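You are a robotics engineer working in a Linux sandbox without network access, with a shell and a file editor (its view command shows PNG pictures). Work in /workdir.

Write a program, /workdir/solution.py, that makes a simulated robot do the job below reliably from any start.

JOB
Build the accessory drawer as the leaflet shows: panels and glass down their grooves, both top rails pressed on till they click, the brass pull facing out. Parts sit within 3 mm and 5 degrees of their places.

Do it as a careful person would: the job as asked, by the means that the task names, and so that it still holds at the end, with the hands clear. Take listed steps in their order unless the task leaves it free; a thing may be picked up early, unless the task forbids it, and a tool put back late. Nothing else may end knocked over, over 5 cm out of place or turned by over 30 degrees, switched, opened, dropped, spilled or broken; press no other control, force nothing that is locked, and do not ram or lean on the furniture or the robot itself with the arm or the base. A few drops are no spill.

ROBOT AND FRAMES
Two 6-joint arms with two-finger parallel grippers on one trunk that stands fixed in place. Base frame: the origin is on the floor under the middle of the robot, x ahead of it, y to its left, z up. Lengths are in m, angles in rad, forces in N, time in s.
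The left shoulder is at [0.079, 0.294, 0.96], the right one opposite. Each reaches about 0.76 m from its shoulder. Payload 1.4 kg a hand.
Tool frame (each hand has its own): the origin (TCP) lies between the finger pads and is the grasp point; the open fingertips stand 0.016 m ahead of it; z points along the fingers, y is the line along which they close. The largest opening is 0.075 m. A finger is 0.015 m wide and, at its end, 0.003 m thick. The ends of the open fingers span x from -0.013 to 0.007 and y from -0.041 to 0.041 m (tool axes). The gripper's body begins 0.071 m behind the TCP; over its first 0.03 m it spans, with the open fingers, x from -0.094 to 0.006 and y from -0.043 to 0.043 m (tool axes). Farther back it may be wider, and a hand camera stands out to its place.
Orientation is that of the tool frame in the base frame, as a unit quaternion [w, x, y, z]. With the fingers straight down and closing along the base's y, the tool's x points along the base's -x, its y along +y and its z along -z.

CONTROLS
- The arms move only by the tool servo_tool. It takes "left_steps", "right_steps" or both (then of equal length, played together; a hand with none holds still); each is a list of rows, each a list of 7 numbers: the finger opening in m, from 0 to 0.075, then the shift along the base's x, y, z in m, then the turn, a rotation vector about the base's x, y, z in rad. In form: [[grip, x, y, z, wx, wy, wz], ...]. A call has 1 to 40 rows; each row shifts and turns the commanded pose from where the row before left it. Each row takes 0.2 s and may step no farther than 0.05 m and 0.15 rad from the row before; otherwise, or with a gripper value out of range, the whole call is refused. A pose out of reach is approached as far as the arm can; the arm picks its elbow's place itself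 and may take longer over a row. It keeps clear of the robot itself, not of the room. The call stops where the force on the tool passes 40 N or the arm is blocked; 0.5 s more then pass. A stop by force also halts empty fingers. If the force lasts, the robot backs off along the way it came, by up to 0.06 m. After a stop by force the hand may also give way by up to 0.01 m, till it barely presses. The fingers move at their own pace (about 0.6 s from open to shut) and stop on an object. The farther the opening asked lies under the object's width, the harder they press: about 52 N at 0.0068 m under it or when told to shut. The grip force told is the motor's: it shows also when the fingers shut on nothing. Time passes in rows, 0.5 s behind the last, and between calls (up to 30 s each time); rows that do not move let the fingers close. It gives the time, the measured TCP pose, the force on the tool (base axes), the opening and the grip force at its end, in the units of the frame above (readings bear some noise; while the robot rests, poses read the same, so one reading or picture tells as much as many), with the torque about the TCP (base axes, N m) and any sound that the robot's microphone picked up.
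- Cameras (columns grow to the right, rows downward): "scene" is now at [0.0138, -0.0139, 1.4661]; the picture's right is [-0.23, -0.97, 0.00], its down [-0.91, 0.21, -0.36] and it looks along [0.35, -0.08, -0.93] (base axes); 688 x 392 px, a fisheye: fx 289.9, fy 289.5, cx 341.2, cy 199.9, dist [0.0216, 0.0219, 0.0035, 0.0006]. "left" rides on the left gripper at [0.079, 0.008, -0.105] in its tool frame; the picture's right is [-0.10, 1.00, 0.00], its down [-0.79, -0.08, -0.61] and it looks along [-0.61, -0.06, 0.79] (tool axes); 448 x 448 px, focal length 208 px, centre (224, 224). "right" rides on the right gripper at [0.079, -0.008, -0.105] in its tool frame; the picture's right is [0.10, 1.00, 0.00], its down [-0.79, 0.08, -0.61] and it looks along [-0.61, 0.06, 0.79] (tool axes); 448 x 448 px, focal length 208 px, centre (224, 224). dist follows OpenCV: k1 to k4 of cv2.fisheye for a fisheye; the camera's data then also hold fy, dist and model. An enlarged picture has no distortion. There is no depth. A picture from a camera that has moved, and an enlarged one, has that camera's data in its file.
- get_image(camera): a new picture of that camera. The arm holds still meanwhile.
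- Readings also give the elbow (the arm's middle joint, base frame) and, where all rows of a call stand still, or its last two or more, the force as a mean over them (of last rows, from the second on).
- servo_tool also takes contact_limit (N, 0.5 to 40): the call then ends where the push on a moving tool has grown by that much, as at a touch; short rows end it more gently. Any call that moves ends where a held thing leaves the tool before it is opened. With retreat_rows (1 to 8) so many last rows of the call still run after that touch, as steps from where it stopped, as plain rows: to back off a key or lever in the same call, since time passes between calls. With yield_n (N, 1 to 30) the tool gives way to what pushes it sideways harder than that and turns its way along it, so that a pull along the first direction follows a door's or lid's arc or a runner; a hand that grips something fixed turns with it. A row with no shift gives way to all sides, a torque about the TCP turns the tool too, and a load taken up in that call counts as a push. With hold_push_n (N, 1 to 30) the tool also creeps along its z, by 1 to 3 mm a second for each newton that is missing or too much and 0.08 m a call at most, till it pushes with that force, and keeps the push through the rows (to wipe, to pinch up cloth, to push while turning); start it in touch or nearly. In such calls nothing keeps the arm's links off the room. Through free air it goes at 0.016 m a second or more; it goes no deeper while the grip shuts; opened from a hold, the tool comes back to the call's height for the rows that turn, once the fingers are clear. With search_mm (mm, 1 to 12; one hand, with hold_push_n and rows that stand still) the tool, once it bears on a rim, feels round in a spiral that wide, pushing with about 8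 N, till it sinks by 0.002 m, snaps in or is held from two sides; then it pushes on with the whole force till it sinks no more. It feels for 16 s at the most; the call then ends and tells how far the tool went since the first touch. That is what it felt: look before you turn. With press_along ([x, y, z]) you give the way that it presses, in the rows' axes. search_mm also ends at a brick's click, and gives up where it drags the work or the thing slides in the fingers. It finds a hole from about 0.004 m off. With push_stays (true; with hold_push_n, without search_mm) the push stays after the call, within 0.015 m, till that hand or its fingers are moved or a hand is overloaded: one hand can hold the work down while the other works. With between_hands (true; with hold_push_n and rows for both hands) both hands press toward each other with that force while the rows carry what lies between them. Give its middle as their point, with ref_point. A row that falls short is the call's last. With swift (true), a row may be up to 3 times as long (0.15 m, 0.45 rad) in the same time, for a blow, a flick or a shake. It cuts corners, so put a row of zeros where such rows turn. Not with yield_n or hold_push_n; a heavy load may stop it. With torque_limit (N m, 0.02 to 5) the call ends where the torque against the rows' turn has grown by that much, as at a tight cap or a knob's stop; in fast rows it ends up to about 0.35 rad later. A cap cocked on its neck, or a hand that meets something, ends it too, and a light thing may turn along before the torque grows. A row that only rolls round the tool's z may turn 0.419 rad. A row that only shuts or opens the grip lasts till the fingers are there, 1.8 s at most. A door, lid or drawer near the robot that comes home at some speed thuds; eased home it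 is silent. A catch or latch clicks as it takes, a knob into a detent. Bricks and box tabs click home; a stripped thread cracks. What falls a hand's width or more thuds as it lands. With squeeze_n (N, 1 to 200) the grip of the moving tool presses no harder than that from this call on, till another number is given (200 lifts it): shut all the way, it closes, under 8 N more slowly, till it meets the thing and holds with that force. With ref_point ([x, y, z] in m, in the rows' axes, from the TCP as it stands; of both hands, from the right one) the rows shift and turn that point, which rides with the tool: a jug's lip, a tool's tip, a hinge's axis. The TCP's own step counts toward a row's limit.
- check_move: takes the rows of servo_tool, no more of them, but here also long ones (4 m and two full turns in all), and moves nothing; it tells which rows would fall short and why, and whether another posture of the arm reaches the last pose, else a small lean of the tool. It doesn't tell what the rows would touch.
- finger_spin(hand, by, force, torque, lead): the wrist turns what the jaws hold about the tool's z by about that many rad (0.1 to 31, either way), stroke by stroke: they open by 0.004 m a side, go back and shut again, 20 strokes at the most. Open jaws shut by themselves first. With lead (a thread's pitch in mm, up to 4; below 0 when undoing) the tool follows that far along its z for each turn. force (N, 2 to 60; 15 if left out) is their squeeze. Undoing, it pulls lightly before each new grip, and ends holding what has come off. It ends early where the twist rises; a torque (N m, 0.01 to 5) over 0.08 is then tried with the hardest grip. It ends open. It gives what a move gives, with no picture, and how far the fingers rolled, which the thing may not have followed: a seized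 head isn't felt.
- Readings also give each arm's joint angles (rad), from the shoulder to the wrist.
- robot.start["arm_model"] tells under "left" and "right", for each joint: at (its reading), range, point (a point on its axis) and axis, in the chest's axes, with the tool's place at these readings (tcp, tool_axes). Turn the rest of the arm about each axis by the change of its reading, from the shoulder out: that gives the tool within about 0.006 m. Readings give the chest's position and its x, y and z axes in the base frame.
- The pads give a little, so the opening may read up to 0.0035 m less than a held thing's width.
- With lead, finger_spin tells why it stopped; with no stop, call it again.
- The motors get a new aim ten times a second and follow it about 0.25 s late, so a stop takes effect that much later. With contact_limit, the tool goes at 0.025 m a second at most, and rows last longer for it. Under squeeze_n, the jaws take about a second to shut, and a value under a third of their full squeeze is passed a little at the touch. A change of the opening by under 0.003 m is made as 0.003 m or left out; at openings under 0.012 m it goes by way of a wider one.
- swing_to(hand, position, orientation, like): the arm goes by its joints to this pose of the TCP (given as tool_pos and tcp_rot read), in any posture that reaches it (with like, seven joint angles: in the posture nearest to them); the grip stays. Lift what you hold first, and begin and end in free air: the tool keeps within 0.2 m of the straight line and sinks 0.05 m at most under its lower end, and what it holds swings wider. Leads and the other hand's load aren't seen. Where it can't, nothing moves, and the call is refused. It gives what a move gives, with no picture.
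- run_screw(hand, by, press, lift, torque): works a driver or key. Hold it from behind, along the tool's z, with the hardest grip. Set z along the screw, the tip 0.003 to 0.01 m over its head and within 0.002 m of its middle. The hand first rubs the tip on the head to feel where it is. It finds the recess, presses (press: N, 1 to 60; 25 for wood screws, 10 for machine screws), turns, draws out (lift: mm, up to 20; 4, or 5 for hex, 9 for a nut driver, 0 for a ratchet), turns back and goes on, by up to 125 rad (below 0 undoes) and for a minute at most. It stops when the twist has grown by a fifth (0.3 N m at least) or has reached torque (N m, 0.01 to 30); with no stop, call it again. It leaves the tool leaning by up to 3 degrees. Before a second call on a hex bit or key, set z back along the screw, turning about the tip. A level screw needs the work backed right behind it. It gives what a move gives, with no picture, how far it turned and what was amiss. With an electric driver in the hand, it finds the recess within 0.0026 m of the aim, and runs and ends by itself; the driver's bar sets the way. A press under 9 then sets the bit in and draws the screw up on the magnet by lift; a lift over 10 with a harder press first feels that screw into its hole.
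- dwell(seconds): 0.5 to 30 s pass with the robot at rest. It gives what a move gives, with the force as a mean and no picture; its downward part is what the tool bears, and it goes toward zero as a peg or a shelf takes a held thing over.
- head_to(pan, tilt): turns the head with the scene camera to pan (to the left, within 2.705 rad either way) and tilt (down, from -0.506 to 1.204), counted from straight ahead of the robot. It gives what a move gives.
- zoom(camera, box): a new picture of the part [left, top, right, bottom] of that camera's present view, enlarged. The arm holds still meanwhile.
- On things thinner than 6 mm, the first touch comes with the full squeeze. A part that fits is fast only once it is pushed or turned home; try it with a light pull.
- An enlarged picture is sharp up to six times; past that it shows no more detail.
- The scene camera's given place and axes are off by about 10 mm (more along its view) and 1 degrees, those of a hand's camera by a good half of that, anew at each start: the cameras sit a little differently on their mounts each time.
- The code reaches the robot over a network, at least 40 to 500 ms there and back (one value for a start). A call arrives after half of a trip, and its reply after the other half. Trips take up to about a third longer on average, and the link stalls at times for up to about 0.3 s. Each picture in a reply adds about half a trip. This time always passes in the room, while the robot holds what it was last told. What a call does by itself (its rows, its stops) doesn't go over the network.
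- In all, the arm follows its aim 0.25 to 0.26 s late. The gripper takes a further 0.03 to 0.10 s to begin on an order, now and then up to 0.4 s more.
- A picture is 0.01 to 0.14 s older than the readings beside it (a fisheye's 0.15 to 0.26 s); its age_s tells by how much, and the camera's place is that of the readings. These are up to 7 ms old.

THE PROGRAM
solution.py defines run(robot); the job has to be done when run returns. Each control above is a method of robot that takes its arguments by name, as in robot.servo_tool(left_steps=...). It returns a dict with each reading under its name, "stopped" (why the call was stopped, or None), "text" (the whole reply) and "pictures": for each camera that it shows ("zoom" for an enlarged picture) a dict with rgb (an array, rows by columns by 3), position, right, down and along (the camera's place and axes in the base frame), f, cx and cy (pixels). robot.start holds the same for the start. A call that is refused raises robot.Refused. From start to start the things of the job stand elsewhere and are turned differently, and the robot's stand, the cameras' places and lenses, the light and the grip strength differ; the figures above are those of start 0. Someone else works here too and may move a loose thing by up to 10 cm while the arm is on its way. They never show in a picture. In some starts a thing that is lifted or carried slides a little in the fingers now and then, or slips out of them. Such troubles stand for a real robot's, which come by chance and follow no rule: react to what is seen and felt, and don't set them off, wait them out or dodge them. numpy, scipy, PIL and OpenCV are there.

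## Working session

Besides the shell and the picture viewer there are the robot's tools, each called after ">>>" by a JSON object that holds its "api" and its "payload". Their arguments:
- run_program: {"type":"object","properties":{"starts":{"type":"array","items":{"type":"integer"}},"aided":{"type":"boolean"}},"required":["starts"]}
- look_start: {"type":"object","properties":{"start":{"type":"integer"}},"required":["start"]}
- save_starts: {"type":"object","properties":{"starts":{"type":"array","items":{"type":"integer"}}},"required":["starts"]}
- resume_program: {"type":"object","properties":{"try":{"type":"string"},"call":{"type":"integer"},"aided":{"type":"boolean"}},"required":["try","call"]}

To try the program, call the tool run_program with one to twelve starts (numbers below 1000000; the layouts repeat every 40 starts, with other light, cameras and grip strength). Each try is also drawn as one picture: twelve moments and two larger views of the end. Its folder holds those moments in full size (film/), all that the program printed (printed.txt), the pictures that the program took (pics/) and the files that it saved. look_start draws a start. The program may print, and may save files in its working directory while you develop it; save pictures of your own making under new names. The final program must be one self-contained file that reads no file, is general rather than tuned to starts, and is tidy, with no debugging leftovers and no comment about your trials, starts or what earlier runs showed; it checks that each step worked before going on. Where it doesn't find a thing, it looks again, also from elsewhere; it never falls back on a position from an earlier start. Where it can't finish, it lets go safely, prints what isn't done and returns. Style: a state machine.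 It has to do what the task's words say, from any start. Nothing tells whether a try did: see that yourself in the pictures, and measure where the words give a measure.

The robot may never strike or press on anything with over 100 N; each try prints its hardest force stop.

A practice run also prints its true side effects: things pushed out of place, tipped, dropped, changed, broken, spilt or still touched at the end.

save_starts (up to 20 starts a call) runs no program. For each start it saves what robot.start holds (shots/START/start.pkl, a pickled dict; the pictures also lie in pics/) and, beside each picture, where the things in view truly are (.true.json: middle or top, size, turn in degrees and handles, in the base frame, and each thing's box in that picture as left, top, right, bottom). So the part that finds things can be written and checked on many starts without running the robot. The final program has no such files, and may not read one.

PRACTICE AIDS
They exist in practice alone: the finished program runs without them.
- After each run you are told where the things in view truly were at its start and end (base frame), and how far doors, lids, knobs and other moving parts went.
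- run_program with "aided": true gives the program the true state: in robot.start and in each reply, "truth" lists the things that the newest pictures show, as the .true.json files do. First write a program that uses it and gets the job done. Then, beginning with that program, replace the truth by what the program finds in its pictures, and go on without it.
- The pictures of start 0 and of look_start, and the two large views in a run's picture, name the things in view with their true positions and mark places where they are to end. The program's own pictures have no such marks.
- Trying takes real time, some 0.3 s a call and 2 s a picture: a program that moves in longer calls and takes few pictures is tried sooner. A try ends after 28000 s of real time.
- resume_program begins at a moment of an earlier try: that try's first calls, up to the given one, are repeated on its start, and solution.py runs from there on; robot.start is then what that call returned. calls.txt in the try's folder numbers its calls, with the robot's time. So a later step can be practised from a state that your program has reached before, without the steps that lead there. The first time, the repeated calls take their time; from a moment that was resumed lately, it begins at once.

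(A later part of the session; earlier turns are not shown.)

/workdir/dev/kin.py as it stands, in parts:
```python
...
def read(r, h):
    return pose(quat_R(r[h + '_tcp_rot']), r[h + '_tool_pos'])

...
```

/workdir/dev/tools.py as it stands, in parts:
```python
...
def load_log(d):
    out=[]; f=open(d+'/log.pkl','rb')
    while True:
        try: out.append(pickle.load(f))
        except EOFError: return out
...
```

```bash
cd /workdir && cat dev/e6.py dev/rec.py dev/tools.py dev/replay.py; cat /tmp/t9.py; ls runs
```

```text
def ends_views(w,part):
    if part.kind=='pull': return [w.close_view(part.box)]
    h=part.shape.half
    return [w.close_view(apply(part.world,block(s*(h[0]-.05),s*(h[0]+.02),-.02,.02,-h[2]-.03,h[2]))) for s in (-1,1)]
def rep(tag,w,fit,arm,part):
    log(w.robot.n,tag,'hand',tw(inv(arm.tool)@arm.hand.world),'sup',[round(float(fit.support(None,[v])[0]),2) for v in fit.views],'part',[round(float(fit.support(part,[v])[0]),2) for v in fit.views],'F',arm.force)
def run(robot):
    robot=Recorder(robot)
    w=World(robot); m=Mover(w); P=Planner(w)
    log([w.calibrate_hand(a) for a in w.arms])
    for a in w.arms: m.park(a)
    w.update(robot.head_to(pan=0,tilt=1.06))
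    log(w.survey())
    for part in w.parts:
        c,T=P.to_seat(part); arm=T.arm
        log('==',part.name,c,arm.name,show(part.world),'take',show(T.take))
        for a in w.arms:
            if a is not arm: m.park(a)
        arm.grip=float(T.opening)
        m.travel(arm,raised(part.world@T.take,.06))
        part.loosen(spread([1,.3,.3],[.5,.5,.5])*(1 if part.kind=='panel' else 9))
        for h in ((.04 if part.kind=='panel' else .02),0,0,None):
            fit=w.observe([w.hand_view(arm)]+([w.close_view(part.box,arm)] if part.kind=='pull' else []),[part]); part.loosen(spread(.1,.1))
            rep('pick',w,fit,arm,part); log('    err',tw(inv(part.world@T.take)@arm.hand.world))
            if h is not None: m.straight(arm,raised(part.world@T.take,h))
        r=m.set_grip(arm,0); log('grip',arm.opening,r[arm.name+'_grip_force'])
        part.loosen(spread(1,1))
        fit=w.observe([w.hand_view(arm)],[part]); rep('held',w,fit,arm,part)
        part.attach(arm.hand); arm.load=part; log('    inhand',tw(T.hold@part.local))
        m.rise(arm,.03)
        top={'panel':.072,'rail':.009,'pull':.0144}[part.kind]
        m.travel(arm,T.above(top+.022)@inv(part.local))
        part.loosen(spread(1,1))
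        hs={'panel':[.01,.004,.003,.003,-.012,-.04,-.072],'rail':[.008,.003,.002,.002,-.004,-.009,-.015],'pull':[.008,.003,.002,.002,-.005,-.0144,-.018]}[part.kind]
        h0=.022
        for h in hs+[None]:
            w.drawer.loosen(spread([0,0,.1],[.3,.3,0])); part.loosen(spread([.1,.3,.1],[.3,.05,.3]))
            fit=w.observe([w.hand_view(arm)]+ends_views(w,part),[part,w.drawer]); rep('place %.0f'%(h0*1000),w,fit,arm,part)
            log('    off',(part.offset_from(T.above(top))/MM).ravel(),'roll %.1f'%(to_twist(inv(T.above(0))@part.world)[0]/DEG),'inhand',tw(T.hold@part.local))
            if h is None: break
            r=m.straight(arm,T.above(top+h)@inv(part.local),.04) if h>0 else m.rise(arm,h-h0,.03)
            if 'sound' in r['text'] or 'click' in r['text']: log(r['text'])
            h0=h
        m.set_grip(arm,T.opening); arm.load=None; part.attach(w.drawer); part.done=True
        m.rise(arm,.04)
        part.loosen(spread(1,2))
        w.observe([w.hand_view(arm)]+ends_views(w,part),[part,w.drawer])
        log('  final',(part.offset_from(T.above(0))/MM).ravel(),show(w.drawer.world))
    for a in w.arms: m.park(a)
    w.close_view(w.drawer.box)
import pickle as _pk, time as _tm
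class Recorder:
    def __init__(s,robot):
        s._r=robot; s.start=robot.start; s.Refused=robot.Refused; s.n=0; s.f=open('log.pkl','wb'); s.truth={}; s.t=0
        s._put('start',{},robot.start)
    def _put(s,name,args,r):
        r=dict(r); r['pictures']={c:{k:v for k,v in p.items() if k!='rgb'} for c,p in r.get('pictures',{}).items()}
        s.t=r.get('time_s',s.t)
        _pk.dump((s.n,name,args,r),s.f); s.f.flush()
    def __getattr__(s,name):
        def call(**a):
            s.n+=1
            try: r=getattr(s._r,name)(**a)
            except s.Refused as e:
                s._put(name,a,{'refused':str(e)}); raise
            s._put(name,a,r); return r
        return call
def show(T):
    e=Rotation.from_matrix(T[:3,:3]).as_euler('ZYX',degrees=True)
    return '(%.1f %.1f %.1f | y%.1f p%.1f r%.1f)'%(*T[:3,3]*1000,*e)
def tw(T):
    t=to_twist(T); return '[%.2f %.2f %.2f deg %.1f %.1f %.1f mm]'%(*t[:3]/DEG,*t[3:]/MM)
def sd(c):
    t=np.sqrt(np.diag(c)); return '<%.2f %.2f %.2f deg %.2f %.2f %.2f mm>'%(*t[:3]/DEG,*t[3:]/MM)
_logf=None
def log(*a):
    global _logf
    if _logf is None: _logf=open('dbg.txt','w')
    print(*a,file=_logf,flush=True)
np.set_printoptions(precision=2,suppress=True,linewidth=170)
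import glob,pickle,json,time,sys,os
import numpy as np,cv2
if os.path.exists("/tmp/a.png"): os.remove("/tmp/a.png")
np.set_printoptions(precision=3,suppress=True,linewidth=170)
for f in sorted(glob.glob('/workdir/src/*.py')): exec(compile(open(f).read(),f,'exec'))
def overlay(view,bodies,scenery=None,k=1,step=5):
    im=np.asarray(view.lens['rgb'])[...,::-1].copy()
    if k!=1: im=cv2.resize(im,None,fx=k,fy=k,interpolation=cv2.INTER_CUBIC)
    cols=[(0,0,255),(0,200,0),(255,0,255),(255,100,0),(0,140,255),(200,200,0)]
    for i,b in enumerate(bodies):
        if not len(b.shape.points): continue
        p,px,n=view.edge_points(b,scenery or bodies,step/k,5000)
        for u,v in (px+.5)*k-.5: cv2.circle(im,(int(round(u*4)),int(round(v*4))),3,cols[i%6],-1,cv2.LINE_AA,2)
    return im
def mont(ims,cols,size=None,out='/tmp/a.png'):
    size=size or ims[0].shape[1]
    ims=[cv2.resize(i,(size,int(i.shape[0]*size/i.shape[1])),interpolation=cv2.INTER_AREA if i.shape[1]>size else cv2.INTER_CUBIC) for i in ims]
    h=max(i.shape[0] for i in ims); rows=(len(ims)+cols-1)//cols
    W=np.zeros((rows*h,cols*size,3),np.uint8)
    for k,i in enumerate(ims): W[k//cols*h:k//cols*h+i.shape[0],k%cols*size:(k%cols+1)*size]=i
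    cv2.imwrite(out,W)
def label(im,t):
    cv2.putText(im,str(t),(4,16),cv2.FONT_HERSHEY_SIMPLEX,0.55,(0,0,0),3); cv2.putText(im,str(t),(4,16),cv2.FONT_HERSHEY_SIMPLEX,0.55,(0,255,255),1); return im
def show(T):
    e=Rotation.from_matrix(T[:3,:3]).as_euler('ZYX',degrees=True)
    return '(%.1f %.1f %.1f | y%.1f p%.1f r%.1f)'%(*T[:3,3]*1000,*e)
def tw(T):
    t=to_twist(T); return '[%.2f %.2f %.2f deg %.1f %.1f %.1f mm]'%(*t[:3]/DEG,*t[3:]/MM)
def sd(c):
    t=np.sqrt(np.diag(c)); return '<%.2f %.2f %.2f deg %.2f %.2f %.2f mm>'%(*t[:3]/DEG,*t[3:]/MM)
def load_log(d):
    out=[]; f=open(d+'/log.pkl','rb')
    while True:
        try: out.append(pickle.load(f))
        except EOFError: return out
class EndOfLog(BaseException): pass
class Replay:
    class Refused(Exception): pass
    def __init__(s,d):
        s.d=d; s.log=load_log(d); s.n=0; s.t=0
        fs=sorted((f for f in os.listdir(d+'/pics') if f.endswith('png') and not f.startswith('000')),key=lambda f:int(f.split('_')[0]))
        s.files=dict(zip([e[0] for e in s.log[1:] if e[3].get('pictures')],fs)); s.start=s.get(0)
    def get(s,n):
        r=dict(s.log[n][3]); s.t=r.get('time_s',s.t)
        if 'refused' in r: raise s.Refused(r['refused'])
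        r['pictures']={c:dict(p,rgb=cv2.imread(s.d+'/pics/'+(s.files[n] if n else '000_%s.png'%c))[...,::-1]) for c,p in r['pictures'].items()}
        return r
    def __getattr__(s,name):
        def call(**a):
            s.n+=1
            if s.n>=len(s.log) or s.log[s.n][1]!=name: raise EndOfLog((s.n,name))
            return s.get(s.n)
        return call
def true_things(s):
    T={}
    for c in ('scene','left','right'):
        for t in json.load(open(f'/workdir/shots/{s%40}/pics/000_{c}.true.json'))['things']:
            if 'size' in t: T[(t['name'],tuple(t['centre']))]=t
    return list(T.values())
log=print
def det_sets():
    class O: start=pickle.load(open('/workdir/shots/0/start.pkl','rb'))
    for s,head,L,pics,T in pickle.load(open('/workdir/dev/det.pkl','rb')):
        w=World(O); w.arms=[]; w.head.local=head
        for p in w.parts[:4]: p.found=True
        for b,l in zip(w.things,L): b.local=l
        yield s,w,[View(p,w.head) for p in pics],[(t,View(p,w.head),f) for t,p,f in T]
def crop(im,view,body,m=15):
    px=view.project(body.box)[0]; c=(px.min(0)+px.max(0))/2; h=(px.max(0)-px.min(0)).max()/2+m
    k=im.shape[0]/view.size[1]
    return cv2.getRectSubPix(im,(int(2*h*k),)*2,tuple(map(float,c*k)))
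def true_world(s):
    class O: start=pickle.load(open('/workdir/shots/%d/start.pkl'%s,'rb'))
    w=World(O); P={}
    for t in true_things(s):
        n=t['name'][:2]; T=flat_pose(*t['centre'][:2],(t['yaw']+(90 if n in('si','to') else 0))*DEG,t['centre'][2])
        if n=='br': T=shift(z=.001)@T@pose(rot_x(t['tilt']*DEG))
        if n=='to': T=shift(z=.001)@T
        P.setdefault(n,[]).append(T)
    w.board.local=P['ba'][0]@inv(w.parts[0].rack); w.board.local[2,3]=BOARD_TOP
    w.drawer.local=P['dr'][0]; w.drawer.local[2,3]=BOARD_TOP
    for p,T in zip(w.parts,P['ba']+P['si']+P['gl']+(P['to']*2)[:2]+P['br']): p.local=T; p.found=True
    if len(P['to'])==1: w.parts[5].found=False
    return w
# usage: replay.py rundir cols size n1 n2 ... [cur]  -> overlays of the fits that ended at these calls
exec(open('/workdir/dev/tools.py').read())
d=sys.argv[1]; cur='cur' in sys.argv; verbose='v' in sys.argv
cols,size=int(sys.argv[2]),int(sys.argv[3]); NS=[int(a) for a in sys.argv[4:] if a.isdigit()]
src=open('/workdir/solution.py' if cur else d+'/solution.py').read()
exec(compile(src,'solution.py','exec'))
R=Replay(d); Recorder=lambda r:r
log=(lambda *a: print(*a) if R.n>=min(NS)-3 else None) if verbose else (lambda *a:None)
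IM={}; FITS={}
_ref=Fit.refine
def refine(self):
    _ref(self)
    if R.n in NS:
        FITS[R.n]=self
        IM[R.n]=[label(overlay(v,self.bodies,self.scenery,k=size/v.size[0],step=8),'%d %.2f'%(R.n,self.support(None,[v])[0])) for v in self.views]
    return self
Fit.refine=refine
R.log=R.log[:max(NS)+1]
try: run(R)
except EndOfLog as e: print('end',e)
mont([i for n in NS for i in IM.get(n,[])],cols,size)
exec(open('/workdir/dev/tools.py').read())
for s in range(40):
    w=true_world(s); t=time.time(); P=Planner(w)
    PC={(p,a):P.pick_costs(p,a,p.world) for p in w.parts for a in w.arms}
    yaws=np.arange(0,360,10)
    D=np.array([w.drawer.world]+[w.board.world@spot(0,y,0,a) for y in (0,-30,-60) for a in yaws])
    def cost(p,seat):
        return np.min([(PC[p,a]+P.seat_costs(p,a,seat@f,D)).min(1) for a in w.arms if np.isfinite(PC[p,a]).any() for f in ([np.eye(4),HALF_TURN] if p.kind!='pull' else [np.eye(4)])],0)
    C=[]
    p=w.parts
    C=[cost(p[0],p[0].seats[0]),cost(p[3],p[3].seats[0])]
    for a,b in ((1,2),(4,5)):
        c=np.array([[cost(p[k],st) for st in p[k].seats] for k in (a,b)])
        sw=c[0,0]+c[1,1]>c[0,1]+c[1,0]
        C+=[np.where(sw,c[0,1],c[0,0]),np.where(sw,c[1,0],c[1,1])]
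    C.append(cost(p[6],p[6].seats[0])); C=np.array(C)
    k=1+np.minimum(C,np.array([99]*6+[15])[:,None]).sum(0)[1:].argmin()
    f=lambda c:' '.join('%4.1f'%v for v in c).replace('inf','  -')
    print('%2d'%s,w.board.local[:2,3].round(2),'now %4.0f'%(yaw_of(inv(w.board.world)@D[0])/DEG),f(C[:,0]),'| best',(k-1)//36*-30,'%3d'%yaws[(k-1)%36],f(C[:,k]),'pull %.0f'%min(PC[p[6],a].min() for a in w.arms),round(time.time()-t))
002_start0
004_start2
005_start2
006_start2
007_start2
008_start0
008_start14
008_start38
008_start7
009_start41
009_start42
009_start43
009_start44
009_start45
009_start46
009_start48
009_start49
009_start50
009_start51
009_start52
009_start54
010_start5
```

View /workdir/start0/pics/000_scene.png

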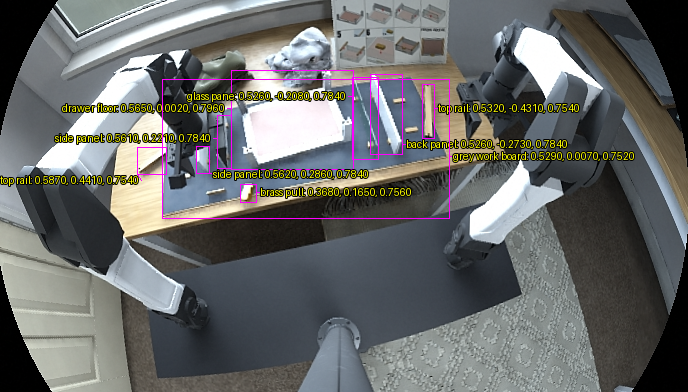

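```bash
cd /workdir && ls runs/010_start5 && cat runs/010_start5/printed.txt | head -60; sed -i 's/return np.min(\[(PC/return np.min([np.full(len(D),np.inf)]+[(PC/' /tmp/t9.py; cp /tmp/t9.py dev/feas.py; time python3 dev/feas.py
```

```text
calls.txt
dbg.txt
film
film.png
log.pkl
pics
printed.txt
solution.py
Traceback (most recent call last):
  File "solution.py", line 1164, in run
    c,T=P.to_seat(part); arm=T.arm
                             ^^^^^
AttributeError: 'NoneType' object has no attribute 'arm'
 0 [0.53 0.01] now    6    -  1.3    -  0.9  9.4  0.9  8.7 | best -60 320  1.3  0.6  0.7  1.3  9.4  0.2  0.3 pull 0 4
 1 [ 0.43 -0.03] now    2    -  0.1  5.6  0.3  0.3  0.1  6.9 | best -60 330  0.3  0.1  0.9  0.3  0.1  0.0  6.9 pull 3 4
 2 [ 0.42 -0.04] now   -0  2.3  0.1  5.2  0.1  0.1  0.0  0.3 | best -60 310  0.1  0.1  0.3  0.3  0.3  0.0  0.0 pull 0 4
 3 [ 0.43 -0.14] now   -0  2.2  0.0  1.3  0.4  0.3  0.0  4.7 | best -60 240  0.0  0.3  1.3  0.2  0.0  0.1  4.7 pull 5 6
 4 [ 0.37 -0.08] now  -90  0.1  0.7  3.3  0.1  0.0  2.7 10.2 | best -60 310  0.0  0.0  0.5  0.3  0.1  0.0  0.0 pull 0 5
 5 [ 0.43 -0.09] now   -0  2.2  0.0  2.8  0.3  0.1  0.0  0.1 | best -60 320  0.1  0.1  1.3  0.5  0.3  0.0  0.1 pull 0 5
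 6 [ 0.54 -0.12] now    0    -  0.3  4.2  2.0  1.4  0.4  7.4 | best -60 330  1.3  0.3  4.2  2.0  1.4  0.1  0.8 pull 0 5
 7 [ 0.44 -0.08] now  -89  0.1  1.1  0.3    -  0.1    -  1.1 | best -60 320  0.2  0.1  1.3  0.5  0.3  0.0  0.0 pull 0 5
 8 [ 0.38 -0.04] now  106  0.5  0.1  2.0  0.1  1.4  0.0    - | best -60 320  0.1  0.1  0.4  0.1  0.1  0.0  6.1 pull 5 4
 9 [ 0.39 -0.1 ] now  170  0.0  0.7  1.4  0.3  0.3  0.0  9.9 | best -60  80  0.1  0.0  1.4  0.1  0.0  0.1  0.6 pull 1 5
10 [0.37 0.03] now  -91  0.1  1.2  0.0  2.8  0.0  1.5  5.5 | best -60 320  0.1  0.2  0.1  0.1  0.0  0.0  5.3 pull 5 4
11 [ 0.42 -0.19] now    0  2.9  0.0  0.5  0.9  0.6  0.1  0.3 | best -60 240  0.0  0.1  0.5  0.4  0.2  0.1  0.3 pull 0 5
12 [ 0.44 -0.06] now  171  0.1  4.0  4.0  0.5  0.3  0.1  8.9 | best -60 140  0.1  0.3  0.3  0.9  0.3  0.0  0.1 pull 0 4
13 [0.44 0.02] now  -87  0.4  5.1  0.0    -  0.0    -  0.1 | best -60 330  0.4  0.3  0.3  0.1  0.1  0.0  0.1 pull 0 4
14 [ 0.43 -0.2 ] now   12    -  0.0  0.4  1.3  2.0  0.1  2.4 | best -60 240  0.0  0.1  0.4  0.6  0.3  0.1  2.4 pull 0 5
15 [ 0.48 -0.04] now  -84  0.3  0.7  0.9    -  0.7    -  6.8 | best -60 320  0.3  0.2  0.9  0.6  0.5  0.0  2.0 pull 2 4
16 [ 0.48 -0.14] now -104  0.1  0.9  1.4    -  1.0    -  8.9 | best -60 260  0.1  0.3  2.3  0.3  0.3  1.3  0.4 pull 0 5
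17 [ 0.41 -0.13] now    0  1.8  0.0  1.3  0.3  0.2  0.0  0.0 | best -60  10  0.3  0.0  1.3  0.1  0.0  0.0  0.0 pull 0 5
18 [ 0.43 -0.11] now   90  0.3  0.1    -  1.1    -  0.0    - | best -60 140  0.1  0.1  0.6  1.5  0.5  0.0 22.0 pull 9 5
19 [ 0.47 -0.12] now -163  0.0    -  2.8  0.7  0.3  0.3 14.4 | best -60 160  0.0  0.6  2.8  0.5  0.3  0.0  8.8 pull 5 5
20 [ 0.44 -0.11] now  102  0.5  0.1  4.4  0.3  4.0  0.0  7.9 | best -60 340  0.3  0.0  2.1  0.3  0.1  0.0  0.1 pull 0 6
21 [ 0.47 -0.18] now   92  0.3  0.3    -  3.0    -  0.5  7.9 | best -60 240  0.1  0.4  1.3  0.7  0.3  0.5  1.8 pull 0 4
22 [ 0.44 -0.01] now    0  4.2  0.1  4.0  0.1  0.1  0.0 12.7 | best -60 320  0.3  0.2  0.3  0.3  0.1  0.0  0.0 pull 0 4
23 [0.48 0.03] now  -95  0.3  4.0  0.2    -  0.1    -  0.3 | best -60 320  0.8  0.5  0.3  0.3  0.3  0.0  0.0 pull 0 4
24 [ 0.42 -0.09] now  104  0.3  0.1  3.4  0.3  3.0  0.0 20.9 | best -60 320  0.1  0.1  1.3  0.3  0.3  0.0  0.1 pull 0 5
25 [0.52 0.01] now    8    -  1.4    -  0.7  0.5  1.3  1.2 | best -60 330  1.5  0.3  0.9  0.5  0.4  0.0  0.0 pull 0 3
26 [ 0.37 -0.14] now -109  0.0  0.2  0.7  0.3  0.3  0.2  7.8 | best -60 310  0.0  0.0  0.6  0.6  0.5  0.0  0.3 pull 0 4
27 [ 0.52 -0.09] now  -76  0.4  0.7  2.0    -  2.6    -  1.2 | best -60 320  0.7  0.2  2.1  1.8  2.4  0.0  0.1 pull 0 4
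28 [ 0.43 -0.03] now   -1    -  0.1  5.8  0.5  0.5  0.1  0.0 | best -60 310  0.1  0.1  0.3  0.3  0.5  0.0  0.0 pull 0 4
29 [ 0.48 -0.13] now    5    -  0.0  2.3  0.6  0.3  0.1    - | best -60 250  0.1  0.7  2.3  0.3  0.1  0.7  1.2 pull 1 4
30 [ 0.37 -0.1 ] now    0  0.7  0.0  1.3  0.1  0.0  0.0    - | best -60 130  0.0  0.0  0.3  0.7  0.3  0.0    - pull inf 4
31 [ 0.54 -0.08] now    0    -  0.3  7.2  1.3  0.9  0.3  6.3 | best -60 320  0.9  0.3  2.1  2.0  1.4  0.1  5.3 pull 5 4
32 [0.53 0.02] now  -91  2.7    -  0.3    -  0.5    - 10.0 | best -60 320  1.4  0.7  0.6  0.9  0.7  0.0  0.0 pull 0 4
33 [ 0.48 -0.07] now    0    -  0.1  4.1  0.3  0.3  0.1    - | best -60 310  0.3  0.1  0.9  1.3  0.9  0.1  5.6 pull 5 4
34 [ 0.43 -0.15] now  -76  0.1  0.3  0.5  4.0  3.7  0.0  0.1 | best -60 250  0.0  0.2  1.0  0.3  0.1  0.1  0.3 pull 0 6
35 [0.52 0.03] now    4    -  0.8  4.1  0.3  1.3  0.7  4.6 | best -60 320  1.3  0.7  0.5  0.7  1.3  0.0  0.0 pull 0 4
36 [ 0.48 -0.06] now -100  0.3  4.0 11.8  0.1  0.0  7.0  6.8 | best -60 320  0.3  0.1  0.9  0.7  0.7  0.0  0.5 pull 1 5
37 [ 0.52 -0.02] now -179  0.9    -  1.3    -  1.0  0.7    - | best -60 320  1.0  0.3  0.9  1.1  0.9  0.0  0.4 pull 0 4
38 [ 0.38 -0.09] now   98  0.6  0.1  3.1  0.1 12.8 12.1    - | best -60 300  0.0  0.1  0.3  0.5 10.3 12.3  0.0 pull 0 5
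39 [ 0.42 -0.14] now   -0  1.7  0.0  1.3  0.3  0.3  0.0  0.1 | best -60  10  0.4  0.0  1.3  0.1  0.1  0.0  0.1 pull 0 6
real	3m2.794s
user	5m31.267s
sys	0m6.097s
```

```bash
cd /workdir && cut -c1-200 runs/010_start5/dbg.txt | sed -n 1,30p; echo ...; cut -c1-200 runs/010_start5/dbg.txt | sed -n 100,165p
```

```text
[True, True]
[]
== back panel 1.7028419491551903 right (413.6 -372.7 783.6 | y-1.1 p-0.0 r-0.1) take (-7.5 0.0 22.9 | y180.0 p28.0 r180.0)
19 pick hand [0.84 1.35 1.64 deg 14.1 1.1 -7.1 mm] sup [0.8] part [0.98] F [-0.8  0.5  0.6]
    err [1.00 1.09 2.43 deg -13.7 -0.7 -62.4 mm]
21 pick hand [0.91 1.50 1.72 deg 13.7 0.1 -7.0 mm] sup [0.82] part [0.98] F [-1.8  0.5  0.5]
    err [0.16 0.63 0.24 deg -17.5 -0.4 -35.2 mm]
23 pick hand [0.90 1.37 1.75 deg 13.7 0.3 -6.8 mm] sup [0.71] part [0.82] F [ 0.2 -0.9  0.7]
    err [0.16 -0.22 -0.22 deg -3.4 -0.6 -0.3 mm]
25 pick hand [0.80 1.46 1.64 deg 13.8 1.1 -6.5 mm] sup [0.72] part [0.98] F [0.4 0.3 0.2]
    err [-0.41 -0.11 -0.20 deg 1.8 1.7 1.6 mm]
grip 0.0076 51.0
27 held hand [0.79 1.44 1.64 deg 13.6 1.0 -6.7 mm] sup [0.71] part [0.98] F [-0.43  0.1   0.09]
    inhand [0.97 -0.27 -0.19 deg 0.9 0.4 2.3 mm]
32 place 22 hand [-0.12 1.99 2.05 deg 5.4 13.1 -0.9 mm] sup [0.72, 0.93, 0.78] part [0.48, 0.98, 0.99] F [10.5  2.5  2. ]
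    off [-2.78 -1.72 21.19 -2.79 -0.06 19.19] roll -0.2 inhand [0.01 0.02 0.16 deg 0.1 -0.4 3.4 mm]
36 place 10 hand [-0.24 1.91 1.98 deg 5.7 12.3 -0.9 mm] sup [0.73, 0.9, 0.77] part [0.48, 0.96, 0.99] F [ 2.8  0.5 -1. ]
    off [-1.01 -2.78 11.57 -1.02 -0.72 11.53] roll -0.2 inhand [-0.10 0.03 0.24 deg 0.0 -0.4 3.5 mm]
40 place 4 hand [-0.21 1.89 2.08 deg 6.0 12.0 -0.7 mm] sup [0.74, 0.9, 0.74] part [0.52, 0.95, 0.98] F [2.6 0.8 0.9]
    off [-0.53 -0.48  2.66 -0.53  0.85  2.2 ] roll 0.3 inhand [-0.08 0.03 0.28 deg -0.1 -0.4 3.5 mm]
44 place 3 hand [-0.23 1.89 2.05 deg 6.0 11.7 -0.9 mm] sup [0.75, 0.9, 0.74] part [0.54, 0.95, 0.97] F [-7.  -2.7 -2.7]
    off [-0.01  1.73  1.01 -0.01  0.63  1.32] roll 0.3 inhand [-0.07 0.05 0.30 deg -0.1 -0.4 3.5 mm]
48 place 3 hand [-0.21 1.89 2.12 deg 6.2 12.5 -1.1 mm] sup [0.76, 0.92, 0.76] part [0.54, 0.94, 0.98] F [13.   3.3  0.4]
    off [ 0.8  -0.77  5.67  0.8  -0.88  6.64] roll -0.4 inhand [-0.07 0.02 0.34 deg -0.2 -0.3 3.6 mm]
52 place -12 hand [-0.29 1.89 2.06 deg 6.1 12.1 -0.9 mm] sup [0.78, 0.9, 0.74] part [0.63, 0.94, 0.98] F [ 1.8  0.  -1.4]
    off [ 1.38  0.13 -8.01  1.38 -0.13 -7.1 ] roll -0.1 inhand [-0.02 0.03 0.36 deg -0.2 -0.3 3.5 mm]
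56 place -40 hand [-0.24 1.95 2.09 deg 5.5 12.0 -1.5 mm] sup [0.8, 0.91, 0.73] part [0.65, 0.95, 0.96] F [-9.2 -3.1 -1.8]
    off [  1.81   0.15 -33.42   1.81  -0.13 -32.66] roll -0.2 inhand [-0.02 0.08 0.37 deg -0.1 -0.3 3.4 mm]
60 place -72 hand [-0.35 1.89 2.02 deg 5.6 12.2 -0.9 mm] sup [0.85, 0.89, 0.69] part [0.92, 0.96, 0.94] F [ 2.7  0.4 -1.1]
    off [  1.95   0.53 -65.44   1.95   0.17 -64.78] roll -0.4 inhand [-0.05 0.07 0.34 deg -0.1 -0.3 3.3 mm]
...
173 held hand [1.11 1.13 1.13 deg 11.7 0.8 -2.1 mm] sup [0.55] part [0.89] F [1.74 0.49 0.18]
    inhand [0.61 -0.12 0.59 deg 1.1 0.1 3.1 mm]
178 place 22 hand [0.39 1.85 1.49 deg 4.8 8.7 0.0 mm] sup [0.79, 0.0, 0.56] part [0.86, 0.0, 0.0] F [1.9 0.3 0.5]
    off [-0.08 -2.58 24.41 -0.12 -7.3  25.06] roll -0.6 inhand [0.61 0.22 0.41 deg 1.0 -0.2 3.3 mm]
182 place 10 hand [0.41 1.86 1.48 deg 4.5 8.7 0.1 mm] sup [0.74, 0.0, 0.61] part [0.66, 0.0, 0.0] F [2.  0.6 0.1]
    off [-0.9  -1.36 11.93 -0.9  -0.87 12.46] roll -0.0 inhand [0.67 0.30 0.46 deg 1.0 -0.2 3.3 mm]
186 place 4 hand [0.41 1.87 1.42 deg 4.4 8.4 0.2 mm] sup [0.71, 0.0, 0.61] part [0.52, 0.0, 0.0] F [ 1.1 -0.1 -0.9]
    off [-1.06  0.41  3.79 -1.06  1.37  3.1 ] roll 0.1 inhand [0.68 0.39 0.47 deg 1.0 -0.2 3.3 mm]
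190 place 3 hand [0.44 1.85 1.44 deg 4.3 8.3 0.2 mm] sup [0.71, 0.0, 0.63] part [0.51, 0.0, 0.0] F [-1.3 -1.1 -1. ]
    off [-0.49  0.35  3.29 -0.5   1.35  1.36] roll 0.3 inhand [0.68 0.51 0.48 deg 1.0 -0.2 3.4 mm]
194 place 3 hand [0.42 1.85 1.45 deg 4.2 8.3 0.3 mm] sup [0.73, 0.0, 0.6] part [0.57, 0.0, 0.0] F [-0.5 -0.1 -2.7]
    off [ 0.35 -0.19  1.77  0.35  0.52  0.89] roll 0.1 inhand [0.70 0.54 0.49 deg 1.1 -0.2 3.3 mm]
198 place -12 hand [0.37 1.94 1.47 deg 4.3 8.5 -0.1 mm] sup [0.77, 0.0, 0.67] part [0.71, 0.0, 0.0] F [ 0.2  0.1 -1.3]
    off [  1.47  -0.15 -10.26   1.47   0.15 -10.5 ] roll -0.2 inhand [0.71 0.63 0.50 deg 1.1 -0.2 3.3 mm]
202 place -40 hand [0.39 1.94 1.34 deg 4.3 8.5 -0.3 mm] sup [0.82, 0.0, 0.76] part [0.86, 0.0, 0.0] F [1.  0.2 0.2]
    off [  1.12  -0.2  -37.04   1.11  -0.05 -39.1 ] roll -0.1 inhand [0.71 0.94 0.49 deg 1.2 -0.2 3.4 mm]
206 place -72 hand [0.42 2.01 1.39 deg 4.3 8.2 -0.9 mm] sup [0.82, 0.0, 0.55] part [0.84, 0.0, 0.0] F [-3.  -1.4  2.9]
    off [  0.82  -0.06 -63.27   0.79  -0.49 -67.21] roll -0.5 inhand [0.73 1.13 0.43 deg 1.2 -0.2 3.4 mm]
  final [ 0.63 -0.68  8.16  0.61 -0.38  5.46] (419.0 -90.9 748.0 | y-91.1 p-0.0 r0.0)
== first top rail 0.07840000000000001 left (452.0 320.9 754.7 | y127.9 p2.3 r3.7) take (1.9 -0.0 12.4 | y-0.0 p7.0 r180.0)
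214 pick hand [0.75 0.30 -0.31 deg 6.9 -7.7 -1.0 mm] sup [0.62] part [0.22] F [-6.8  1.2  0.8]
    err [-0.29 -0.22 0.33 deg -6.9 -1.8 -59.3 mm]
216 pick hand [0.82 0.30 -0.12 deg 5.8 -8.6 -1.1 mm] sup [0.67] part [0.22] F [-8.2 -0.3  0.8]
    err [-0.08 -0.14 0.35 deg -4.7 -0.7 -20.4 mm]
218 pick hand [0.73 0.22 -0.07 deg 6.0 -8.6 -1.1 mm] sup [0.69] part [0.27] F [-2.  -0.9  0.5]
    err [0.02 -0.06 -0.08 deg -1.8 0.8 -0.4 mm]
220 pick hand [0.76 0.15 -0.04 deg 5.6 -9.0 -1.2 mm] sup [0.68] part [0.24] F [-0.4 -1.1  0.4]
    err [0.17 0.13 -0.20 deg -0.4 -0.4 0.9 mm]
grip 0.0211 51.5
222 held hand [0.85 0.13 -0.03 deg 5.8 -9.1 -1.0 mm] sup [0.76] part [0.49] F [ 2.17 -0.05  0.2 ]
    inhand [0.03 0.21 -1.11 deg 0.4 -0.3 2.2 mm]
227 place 22 hand [-0.17 0.58 -0.07 deg 11.4 3.8 -0.7 mm] sup [0.73, 0.68, 0.54] part [0.68, 0.75, 0.81] F [-0.1 -0.4  0.7]
    off [-2.27 -2.63 28.57 -2.39  0.7  22.12] roll -3.9 inhand [-3.87 1.47 -0.29 deg 0.5 -0.5 2.3 mm]
231 place 8 hand [-0.47 0.55 0.07 deg 12.4 1.6 -0.9 mm] sup [0.72, 0.66, 0.47] part [0.67, 0.54, 0.41] F [-0.9 -0.8  1.5]
    off [1.25 0.84 7.86 1.25 0.55 6.36] roll -1.2 inhand [-4.24 1.72 -0.24 deg 0.6 -0.6 2.3 mm]
235 place 3 hand [-0.51 0.68 -0.05 deg 12.5 1.1 -0.6 mm] sup [0.71, 0.66, 0.47] part [0.7, 0.42, 0.39] F [ 2.  -2.6 -0.6]
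    off [0.51 0.   2.23 0.51 0.36 1.73] roll -0.1 inhand [-4.42 1.93 -0.20 deg 0.7 -0.6 2.4 mm]
239 place 2 hand [-0.54 0.66 -0.06 deg 12.3 1.5 -0.9 mm] sup [0.72, 0.71, 0.64] part [0.67, 0.81, 0.75] F [-1.3  1.1  0.4]
    off [ 0.31 -1.14  2.19  0.3  -0.58  1.22] roll -0.2 inhand [-4.44 2.03 -0.19 deg 0.9 -0.6 2.5 mm]
243 place 2 hand [-0.51 0.55 -0.01 deg 12.2 1.5 -1.1 mm] sup [0.72, 0.68, 0.66] part [0.69, 0.78, 0.76] F [-4.5  3.2 -1.1]
    off [ 0.45  0.08  3.95  0.45 -0.87  2.94] roll 0.1 inhand [-4.53 2.14 -0.16 deg 1.1 -0.6 2.6 mm]
247 place -4 hand [-0.50 0.55 -0.11 deg 12.2 1.4 -1.1 mm] sup [0.76, 0.69, 0.48] part [0.69, 0.46, 0.43] F [0.  0.  0.8]
    off [-0.91  0.93  3.48 -0.92  0.02  1.33] roll 0.2 inhand [-4.58 2.21 -0.14 deg 1.2 -0.6 2.6 mm]
251 place -9 hand [-0.54 0.50 -0.24 deg 11.8 1.9 -1.2 mm] sup [0.76, 0.65, 0.53] part [0.69, 0.43, 0.43] F [ 2.6 -0.9  3.1]
    off [-0.85  0.04  2.6  -0.85 -0.33  0.7 ] roll 0.5 inhand [-4.65 2.22 -0.13 deg 1.2 -0.6 2.6 mm]
255 place -15 hand [-0.48 0.41 -0.36 deg 11.6 2.9 -1.3 mm] sup [0.76, 0.71, 0.51] part [0.78, 0.4, 0.4] F [ 0.6 -0.2  3.9]
    off [-1.39 -0.08  0.25 -1.39 -0.38 -1.3 ] roll 0.8 inhand [-4.71 2.16 -0.16 deg 0.9 -0.5 2.9 mm]
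  final [-0.98 -0.77 10.1  -0.98 -0.87  9.52] (419.2 -91.2 748.0 | y-90.9 p0.0 r0.0)
== second top rail 0.0 right (445.6 -457.2 753.7 | y165.1 p2.0 r1.3) take (0.0 -0.0 11.8 | y-0.0 p0.0 r180.0)
263 pick hand [0.58 0.72 1.31 deg 14.4 -2.5 -2.5 mm] sup [0.82] part [0.84] F [-5.3  1.1  0. ]
    err [-1.09 -3.23 -0.19 deg -1.7 -6.1 -52.2 mm]
265 pick hand [0.56 0.62 1.27 deg 13.6 -2.5 -1.5 mm] sup [0.87] part [0.94] F [-1.3 -0.1  1.4]
    err [-0.14 -0.09 -0.57 deg -1.6 1.9 -19.0 mm]
267 pick hand [0.58 0.72 1.10 deg 13.8 -1.8 -1.2 mm] sup [0.8] part [0.81] F [ 7.6 -3.2 -1.2]
    err [0.36 0.01 -0.10 deg 0.1 1.8 -0.8 mm]
269 pick hand [0.60 0.66 1.03 deg 13.0 -0.6 -1.5 mm] sup [0.78] part [0.77] F [-1.9  1.8  0.9]
    err [0.09 0.10 -0.01 deg 0.3 0.6 0.9 mm]
grip 0.0211 51.6
271 held hand [0.60 0.64 1.00 deg 13.4 -0.6 -1.6 mm] sup [0.78] part [0.74] F [-1.57  0.63  0.69]
    inhand [-0.22 0.29 0.28 deg 0.2 0.2 1.2 mm]
276 place 22 hand [1.77 0.55 1.68 deg 13.1 -2.2 -1.7 mm] sup [0.71, 0.82, 0.77] part [0.66, 0.85, 0.77] F [ 8.6  0.6 -0.7]
    off [-0.86  2.65 26.18 -0.87  1.3  24.56] roll 0.8 inhand [-0.18 0.64 0.44 deg 0.1 0.2 0.7 mm]
280 place 8 hand [1.86 0.50 1.47 deg 12.7 -0.8 -2.3 mm] sup [0.7, 0.76, 0.68] part [0.68, 0.71, 0.61] F [ 0.1 -0.3  0. ]
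    off [ 0.07  0.4  12.26  0.05 -0.19  9.59] roll -0.2 inhand [-0.44 0.65 0.50 deg -0.2 0.1 0.4 mm]
284 place 3 hand [1.81 0.52 1.65 deg 12.6 -1.2 -2.1 mm] sup [0.75, 0.79, 0.61] part [0.71, 0.75, 0.66] F [-0.5  0.3  0.1]
    off [-0.82 -0.1   3.49 -0.82  0.57  2.93] roll -0.1 inhand [-0.43 0.57 0.51 deg -0.4 0.1 0.3 mm]
```

```bash
cd /workdir && tail -22 runs/010_start5/calls.txt | cut -c1-150; tail -12 runs/010_start5/dbg.txt | cut -c1-170; python3 - <<'E'
exec(open('/workdir/dev/tools.py').read())
L=load_log('runs/010_start5')
print(L[301][1:3]); print(L[301][3]['text']); print(L[301][3].keys())
print(L[305][3]['text'])
E
cat dev/e3.py
```

```text
288 251.2 s zoom
289 252.7 s servo_tool
290 252.7 s get_image
291 252.8 s zoom
292 252.9 s zoom
293 254.8 s servo_tool
294 254.8 s get_image
295 254.9 s zoom
296 255.0 s zoom
297 256.9 s servo_tool
298 257.0 s get_image
299 257.1 s zoom
300 257.1 s zoom
301 259.0 s servo_tool
302 259.1 s get_image
303 259.1 s zoom
304 259.3 s zoom
305 261.3 s servo_tool
306 263.3 s servo_tool
307 263.3 s get_image
308 263.4 s zoom
309 263.5 s zoom
    off [-0.82 -0.1   3.49 -0.82  0.57  2.93] roll -0.1 inhand [-0.43 0.57 0.51 deg -0.4 0.1 0.3 mm]
288 place 2 hand [1.76 0.53 1.70 deg 12.2 -1.3 -2.0 mm] sup [0.73, 0.79, 0.62] part [0.69, 0.71, 0.62] F [0.3 0.3 0.1]
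    off [-0.15 -0.03  0.31 -0.15  0.42  1.75] roll -0.0 inhand [-0.42 0.52 0.53 deg -0.6 0.1 0.3 mm]
292 place 2 hand [1.66 0.45 1.74 deg 11.9 -1.8 -2.2 mm] sup [0.73, 0.79, 0.57] part [0.67, 0.81, 0.62] F [-6.8 -1.2 -1.2]
    off [ 0.1   0.34 -1.    0.09 -0.67  0.72] roll -0.0 inhand [-0.43 0.48 0.54 deg -0.8 0.1 0.3 mm]
296 place -4 hand [1.84 0.50 1.63 deg 12.4 -1.8 -2.4 mm] sup [0.74, 0.76, 0.55] part [0.66, 0.66, 0.59] F [ 0.1 -0.2  0.2]
    off [-0.95 -0.01 -3.61 -0.96 -1.01 -3.32] roll -0.1 inhand [-0.46 0.44 0.55 deg -1.0 0.1 0.2 mm]
300 place -9 hand [1.76 0.47 1.65 deg 12.7 -1.9 -2.2 mm] sup [0.74, 0.83, 0.63] part [0.66, 0.63, 0.61] F [ 1.3 -0.2  1.6]
    off [-1.21 -0.37 -7.25 -1.22 -0.86 -7.41] roll -0.1 inhand [-0.50 0.41 0.56 deg -1.1 0.1 0.2 mm]
304 place -15 hand [1.87 0.43 1.66 deg 13.0 -2.2 -2.3 mm] sup [0.76, 0.82, 0.62] part [0.65, 0.63, 0.65] F [1.5 0.5 4.8]
    off [-1.41 -0.21 -7.43 -1.41 -0.75 -8.18] roll -0.2 inhand [-0.56 0.41 0.55 deg -1.2 0.0 0.1 mm]
  final [-1.25 -0.1   0.59 -1.25 -0.66  1.51] (419.0 -92.1 748.0 | y-91.0 p-0.0 r0.0)
('servo_tool', {'right_steps': [[0.0, -3.7396412361223597e-07, 5.74750470039298e-06, -0.0009984859885477926, 3.902409034174871e-06, 4.074933582544153e-06, 3.954646905170942e-06], [0.0, -7.479282472244719e-07, 1.149500940078596e-05, -0.001996971977095696, 7.804818068353054e-06, 8.14986716508794e-06, 7.90929381034073e-06], [0.0, -7.479282472244719e-07, 1.149500940078596e-05, -0.001996971977095696, 7.804818068352877e-06, 8.149867165087654e-06, 7.909293810341253e-06], [0.0, -3.739641235567248e-07, 5.74750470039298e-06, -0.0009984859885477926, 3.902409034175923e-06, 4.074933582544123e-06, 3.9546469051706e-06]]})
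time_s: 259.0
left_tool_pos: [0.1383, 0.5315, 0.9944]
left_tcp_rot: [0.181, -0.569, 0.792, 0.129]
left_contact_force: [0.8, -0.3, 0.8]
left_wrist_torque: [-0.04, -0.01, 0.01]
left_opening: 0.037
left_grip_force: 0.1
left_joint angles: [-1.246, -0.354, 0.0, 2.075, 0.972, 1.569, 0.0]
left_elbow: [0.0371, 0.232, 1.2082]
right_tool_pos: [0.4293, -0.2283, 0.8527]
right_tcp_rot: [0.002, 0.001, 1.0, 0.013]
right_contact_force: [1.5, 0.5, 4.8]
right_wrist_torque: [-0.02, 0.03, -0.01]
right_opening: 0.0211
right_grip_force: 50.9
right_joint angles: [0.162, 0.641, 0.0, 1.487, 1.005, 1.546, 0.162]
right_elbow: [0.236, -0.2709, 1.172]
right joints allow a turn about the tool's z of: [1.92, -2.269]
chest position: [0.0, 0.0, 0.9601]
chest axes: [[1.0, 0.0, 0.0001], [0.0, 1.0, 0.0], [-0.0001, 0.0, 1.0]]
head pan, tilt: [0.0, 1.059]
dict_keys(['stopped', 'text', 'time_s', 'left_tool_pos', 'left_tcp_rot', 'left_contact_force', 'left_wrist_torque', 'left_opening', 'left_grip_force', 'left_joint angles', 'left_elbow', 'right_tool_pos', 'right_tcp_rot', 'right_contact_force', 'right_wrist_torque', 'right_opening', 'right_grip_force', 'right_joint angles', 'right_elbow', "right joints allow a turn about the tool's z of", 'chest position', 'chest axes', 'head pan, tilt', 'truth', 'pictures'])
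time_s: 261.3
left_tool_pos: [0.1383, 0.5315, 0.9944]
left_tcp_rot: [0.181, -0.569, 0.792, 0.129]
left_contact_force: [1.3, 1.4, 0.0]
left_mean force: [0.38, 0.39, 0.05]
left_wrist_torque: [-0.02, 0.0, -0.01]
left_opening: 0.037
left_grip_force: 0.0
left_joint angles: [-1.246, -0.354, 0.0, 2.075, 0.972, 1.569, 0.0]
left_elbow: [0.0371, 0.232, 1.2082]
right_tool_pos: [0.4291, -0.2288, 0.8537]
right_tcp_rot: [0.002, 0.001, 1.0, 0.013]
right_contact_force: [0.5, 0.0, 0.3]
right_mean force: [1.08, 0.19, 0.37]
right_wrist_torque: [0.02, 0.03, 0.0]
right_opening: 0.037
right_grip_force: 0.1
right_joint angles: [0.161, 0.639, 0.0, 1.485, 1.009, 1.546, 0.162]
right_elbow: [0.2349, -0.2719, 1.1721]
right joints allow a turn about the tool's z of: [1.92, -2.269]
chest position: [0.0001, 0.0, 0.9601]
chest axes: [[1.0, 0.0, 0.0], [0.0, 1.0, 0.0], [0.0, 0.0, 1.0]]
head pan, tilt: [0.0, 1.059]
import pickle
np.set_printoptions(precision=2, suppress=True, linewidth=200)
def run(robot):
    S={'r':robot.start}; C={h:read(robot.start,h) for h in ('left','right')}
    def go(h,p,R,g=0.075,v=0.03,**kw):
        T=C[h]; d=np.array(p)-T[:3,3]; w=vrot(R@T[:3,:3].T); C[h]=pose(R,p)
        n=int(max(np.linalg.norm(d)/v,np.linalg.norm(w)/(v*3.3)))+1
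        S['r']=r=robot.servo_tool(**{h+'_steps':[[g,*(d/n),*(w/n)]]*n+[[g,0,0,0,0,0,0]]*2},**kw)
        T=read(r,h); print('go',h,'err mm',(T[:3,3]-p)*1000,'deg',np.degrees(vrot(T[:3,:3]@R.T)),r['stopped'],r[h+'_contact_force'],r[h+'_wrist_torque'],r[h+'_opening'],r[h+'_grip_force'],[(k,r[k]) for k in r if k not in robot.start and 'allow' not in k])
    def shot(h,pts,half):
        p=robot.get_image(camera=h)['pictures'][h]
        for P in pts:
            u=project(p,P)[0]; s=p['rgb'].shape
            u=np.clip(u,half,[s[1]-half,s[0]-half])
            r=robot.zoom(camera=h,box=[int(u[0]-half),int(u[1]-half),int(u[0]+half),int(u[1]+half)])
    go('right',[0.33,-0.2,0.90],tool_R(0,0.0))
    go('left',[0.33,0.1,0.97],tool_R(-1.5,1.2)); shot('left',[[0.33,-0.2,1.02]],95)
    go('right',[0.33,-0.2,0.90],tool_R(-1.5,0.0)); shot('left',[[0.33,-0.2,1.02]],95)
    for g in (0.075,0.04,0.02,0):
        go('right',[0.33,-0.2,0.90],tool_R(-1.5,0.0),g); robot.zoom(camera='right',box=[150,150,310,310])
    shot('left',[[0.33,-0.2,0.95]],45)
    go('left',[0.3,0.3,0.97],tool_R(0,0.2))
    go('right',[0.322,-0.179,0.88],tool_R(0,0.0),0.045)
    go('right',[0.322,-0.177,0.822],tool_R(0,0.0),0.045,0.01); shot('right',[[0.322,-0.179,0.83]],60)
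    go('right',[0.322,-0.177,0.822],tool_R(0,0.0),0.0); shot('right',[[0.322,-0.179,0.83]],60)
    def tr(): print([t for t in robot.get_image(camera='scene')['truth'] if t['name']=='drawer floor'])
    tr()
    go('right',[0.29,-0.177,0.822],tool_R(0,0.0),0.0,0.005); tr()
    c=np.array([0.39,-0.04,0.822])
    for a in (0.25,0.5,0.75):
        go('right',c+rz(a)@[-0.1,-0.137,0],tool_R(a,0.0),0.0,0.005); tr()
    p=c+rz(a)@[-0.1,-0.137,0]-[0.03,0,0]
    go('right',p,tool_R(a,0.0),0.0,0.005); tr()
    go('right',p,tool_R(a,0.0),0.04,0.005)
    go('right',p+[0,0,0.08],tool_R(a,0.0),0.04,0.02); tr()
```

```bash
cd /workdir && cat > solution.py <<'E'
import numpy as np
def run(robot):
    keys=None
    def p(tag,r):
        extra=[l for l in r['text'].split('\n') if not l.startswith(('left','right_','right joints','chest','head','time'))]
        print(tag,r['time_s'],r['right_tool_pos'],r['right_tcp_rot'],r.get('right_mean force',r['right_contact_force']),r['right_opening'],r['stopped'],extra,[k for k in r if not k.startswith(('left','right','chest','head'))][3:])
    def tr(): print([(t['name'],t.get('centre'),t.get('tilt')) for t in robot.get_image(camera='scene')['truth'] if 'rail' in t['name'] or 'drawer' in t['name']])
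    z=[0,0,0,0,0,0,0]
    for f in (8,14,20,26,30):
        p(f,robot.servo_tool(right_steps=[z]*8,hold_push_n=f,press_along=[0,0,-1])); tr()
    p('still',robot.servo_tool(right_steps=[z]*3))
    p('up',robot.servo_tool(right_steps=[[0,0,0,.002,0,0,0]]*2+[z]*3)); tr()
    p('open',robot.servo_tool(right_steps=[[.037]+z[1:]]*3))
    p('up',robot.servo_tool(right_steps=[[.037,0,0,.01,0,0,0]]*3)); tr()
E
```

```text
(no output)
```

>>> {"api": "resume_program", "payload": {"try": "010_start5", "call": 301, "aided": true}}

```text
start 5: the program ran to its end; ended at 277 s after 16 calls; force stops 0; side effects: none; picture: runs/011_start5/film.png
truly, at the start (base frame, m): drawer floor middle [0.429, -0.092, 0.796], turned -91.0 degrees; side panel middle [0.463, 0.123, 0.784], turned -91.0 degrees; side panel middle [0.463, 0.188, 0.784], turned -91.0 degrees; back panel middle [0.425, -0.372, 0.784], turned -1.0 degrees; glass pane middle [0.426, -0.307, 0.784], turned -1.0 degrees; brass pull middle [0.274, 0.118, 0.758], turned -154.0 degrees; top rail middle [0.459, 0.319, 0.758], turned 35.0 degrees; top rail middle [0.454, -0.451, 0.762], turned -105.0 degrees; grey work board middle [0.429, -0.092, 0.752], turned -91.0 degrees
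truly, at the end (base frame, m): drawer floor middle [0.429, -0.092, 0.796], turned -91.0 degrees; side panel middle [0.432, 0.047, 0.8], turned -91.0 degrees; side panel middle [0.428, -0.23, 0.8], turned -91.0 degrees; back panel middle [0.529, -0.094, 0.8], turned 89.0 degrees; glass pane middle [0.331, -0.09, 0.8], turned 89.0 degrees; brass pull middle [0.274, 0.118, 0.758], turned -154.0 degrees; top rail middle [0.434, 0.049, 0.851], turned 89.0 degrees; top rail middle [0.427, -0.231, 0.842], turned -91.0 degrees; grey work board middle [0.429, -0.092, 0.752], turned -91.0 degrees; white lounge t-shirt middle [0.738, -0.183, 0.784], its own corners (two of the hem, then the upper outer ends) [[0.832, -0.175, 0.743], [0.728, -0.201, 0.742], [0.819, -0.054, 0.752], [0.807, -0.242, 0.741]], the middle of its top edge [0.628, -0.151, 0.745], 12% lying open; drawer leaflet middle [0.747, -0.498, 0.873], turned -89.0 degrees
8 261.2 [0.4296, -0.2288, 0.851] [0.003, 0.001, 1.0, 0.012] [4.0, 0.42, 8.09] 0.0211 None ['heard: snap'] ['heard', 'truth', 'pictures']
[('drawer floor', [0.429, -0.092, 0.796], 0), ('top rail', [0.434, 0.049, 0.851], 8), ('top rail', [0.427, -0.231, 0.842], 0), ('drawer leaflet', [0.747, -0.498, 0.873], 0)]
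14 263.4 [0.4299, -0.229, 0.8502] [0.005, 0.001, 1.0, 0.012] [3.62, 0.4, 12.58] 0.0211 None [] ['truth', 'pictures']
[('drawer floor', [0.429, -0.092, 0.796], 0), ('top rail', [0.434, 0.049, 0.851], 8), ('top rail', [0.427, -0.231, 0.842], 0), ('drawer leaflet', [0.747, -0.498, 0.873], 0)]
20 265.7 [0.4296, -0.2287, 0.8491] [0.01, 0.001, 1.0, 0.013] [2.88, 0.09, 17.72] 0.0211 None [] ['truth', 'pictures']
[('drawer floor', [0.429, -0.092, 0.796], 0), ('top rail', [0.434, 0.049, 0.851], 8), ('top rail', [0.427, -0.231, 0.842], 0), ('drawer leaflet', [0.747, -0.498, 0.873], 0)]
26 268.0 [0.4299, -0.2289, 0.8486] [0.011, 0.001, 1.0, 0.013] [2.58, -0.08, 23.88] 0.0211 None [] ['truth', 'pictures']
[('drawer floor', [0.429, -0.092, 0.796], 0), ('top rail', [0.434, 0.049, 0.851], 8), ('top rail', [0.427, -0.231, 0.842], 0), ('drawer leaflet', [0.747, -0.498, 0.873], 0)]
30 270.3 [0.429, -0.2289, 0.8471] [0.01, 0.001, 1.0, 0.013] [1.18, -0.15, 27.98] 0.0211 None [] ['truth', 'pictures']
[('drawer floor', [0.429, -0.092, 0.796], 0), ('top rail', [0.434, 0.049, 0.851], 8), ('top rail', [0.427, -0.231, 0.842], 0), ('drawer leaflet', [0.747, -0.498, 0.873], 0)]
still 271.5 [0.429, -0.2289, 0.8471] [0.01, 0.001, 1.0, 0.013] [0.53, -0.45, 28.29] 0.0211 None [] ['truth', 'pictures']
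up 273.1 [0.4297, -0.2292, 0.8477] [0.012, 0.002, 1.0, 0.014] [0.73, -0.23, 27.33] 0.0211 None [] ['truth', 'pictures']
[('drawer floor', [0.429, -0.092, 0.796], 0), ('top rail', [0.434, 0.049, 0.851], 8), ('top rail', [0.427, -0.231, 0.842], 0), ('drawer leaflet', [0.747, -0.498, 0.873], 0)]
open 275.4 [0.4294, -0.2294, 0.8521] [0.013, 0.002, 1.0, 0.013] [0.69, -0.03, -0.23] 0.037 None [] ['truth', 'pictures']
up 276.5 [0.4272, -0.2292, 0.8181] [-0.004, 0.001, 1.0, 0.01] [-5.7, -1.0, 0.5] 0.037 None [] ['truth', 'pictures']
[('drawer floor', [0.429, -0.092, 0.796], 0), ('top rail', [0.434, 0.049, 0.851], 8), ('top rail', [0.427, -0.231, 0.842], 0), ('drawer leaflet', [0.747, -0.498, 0.873], 0)]
```

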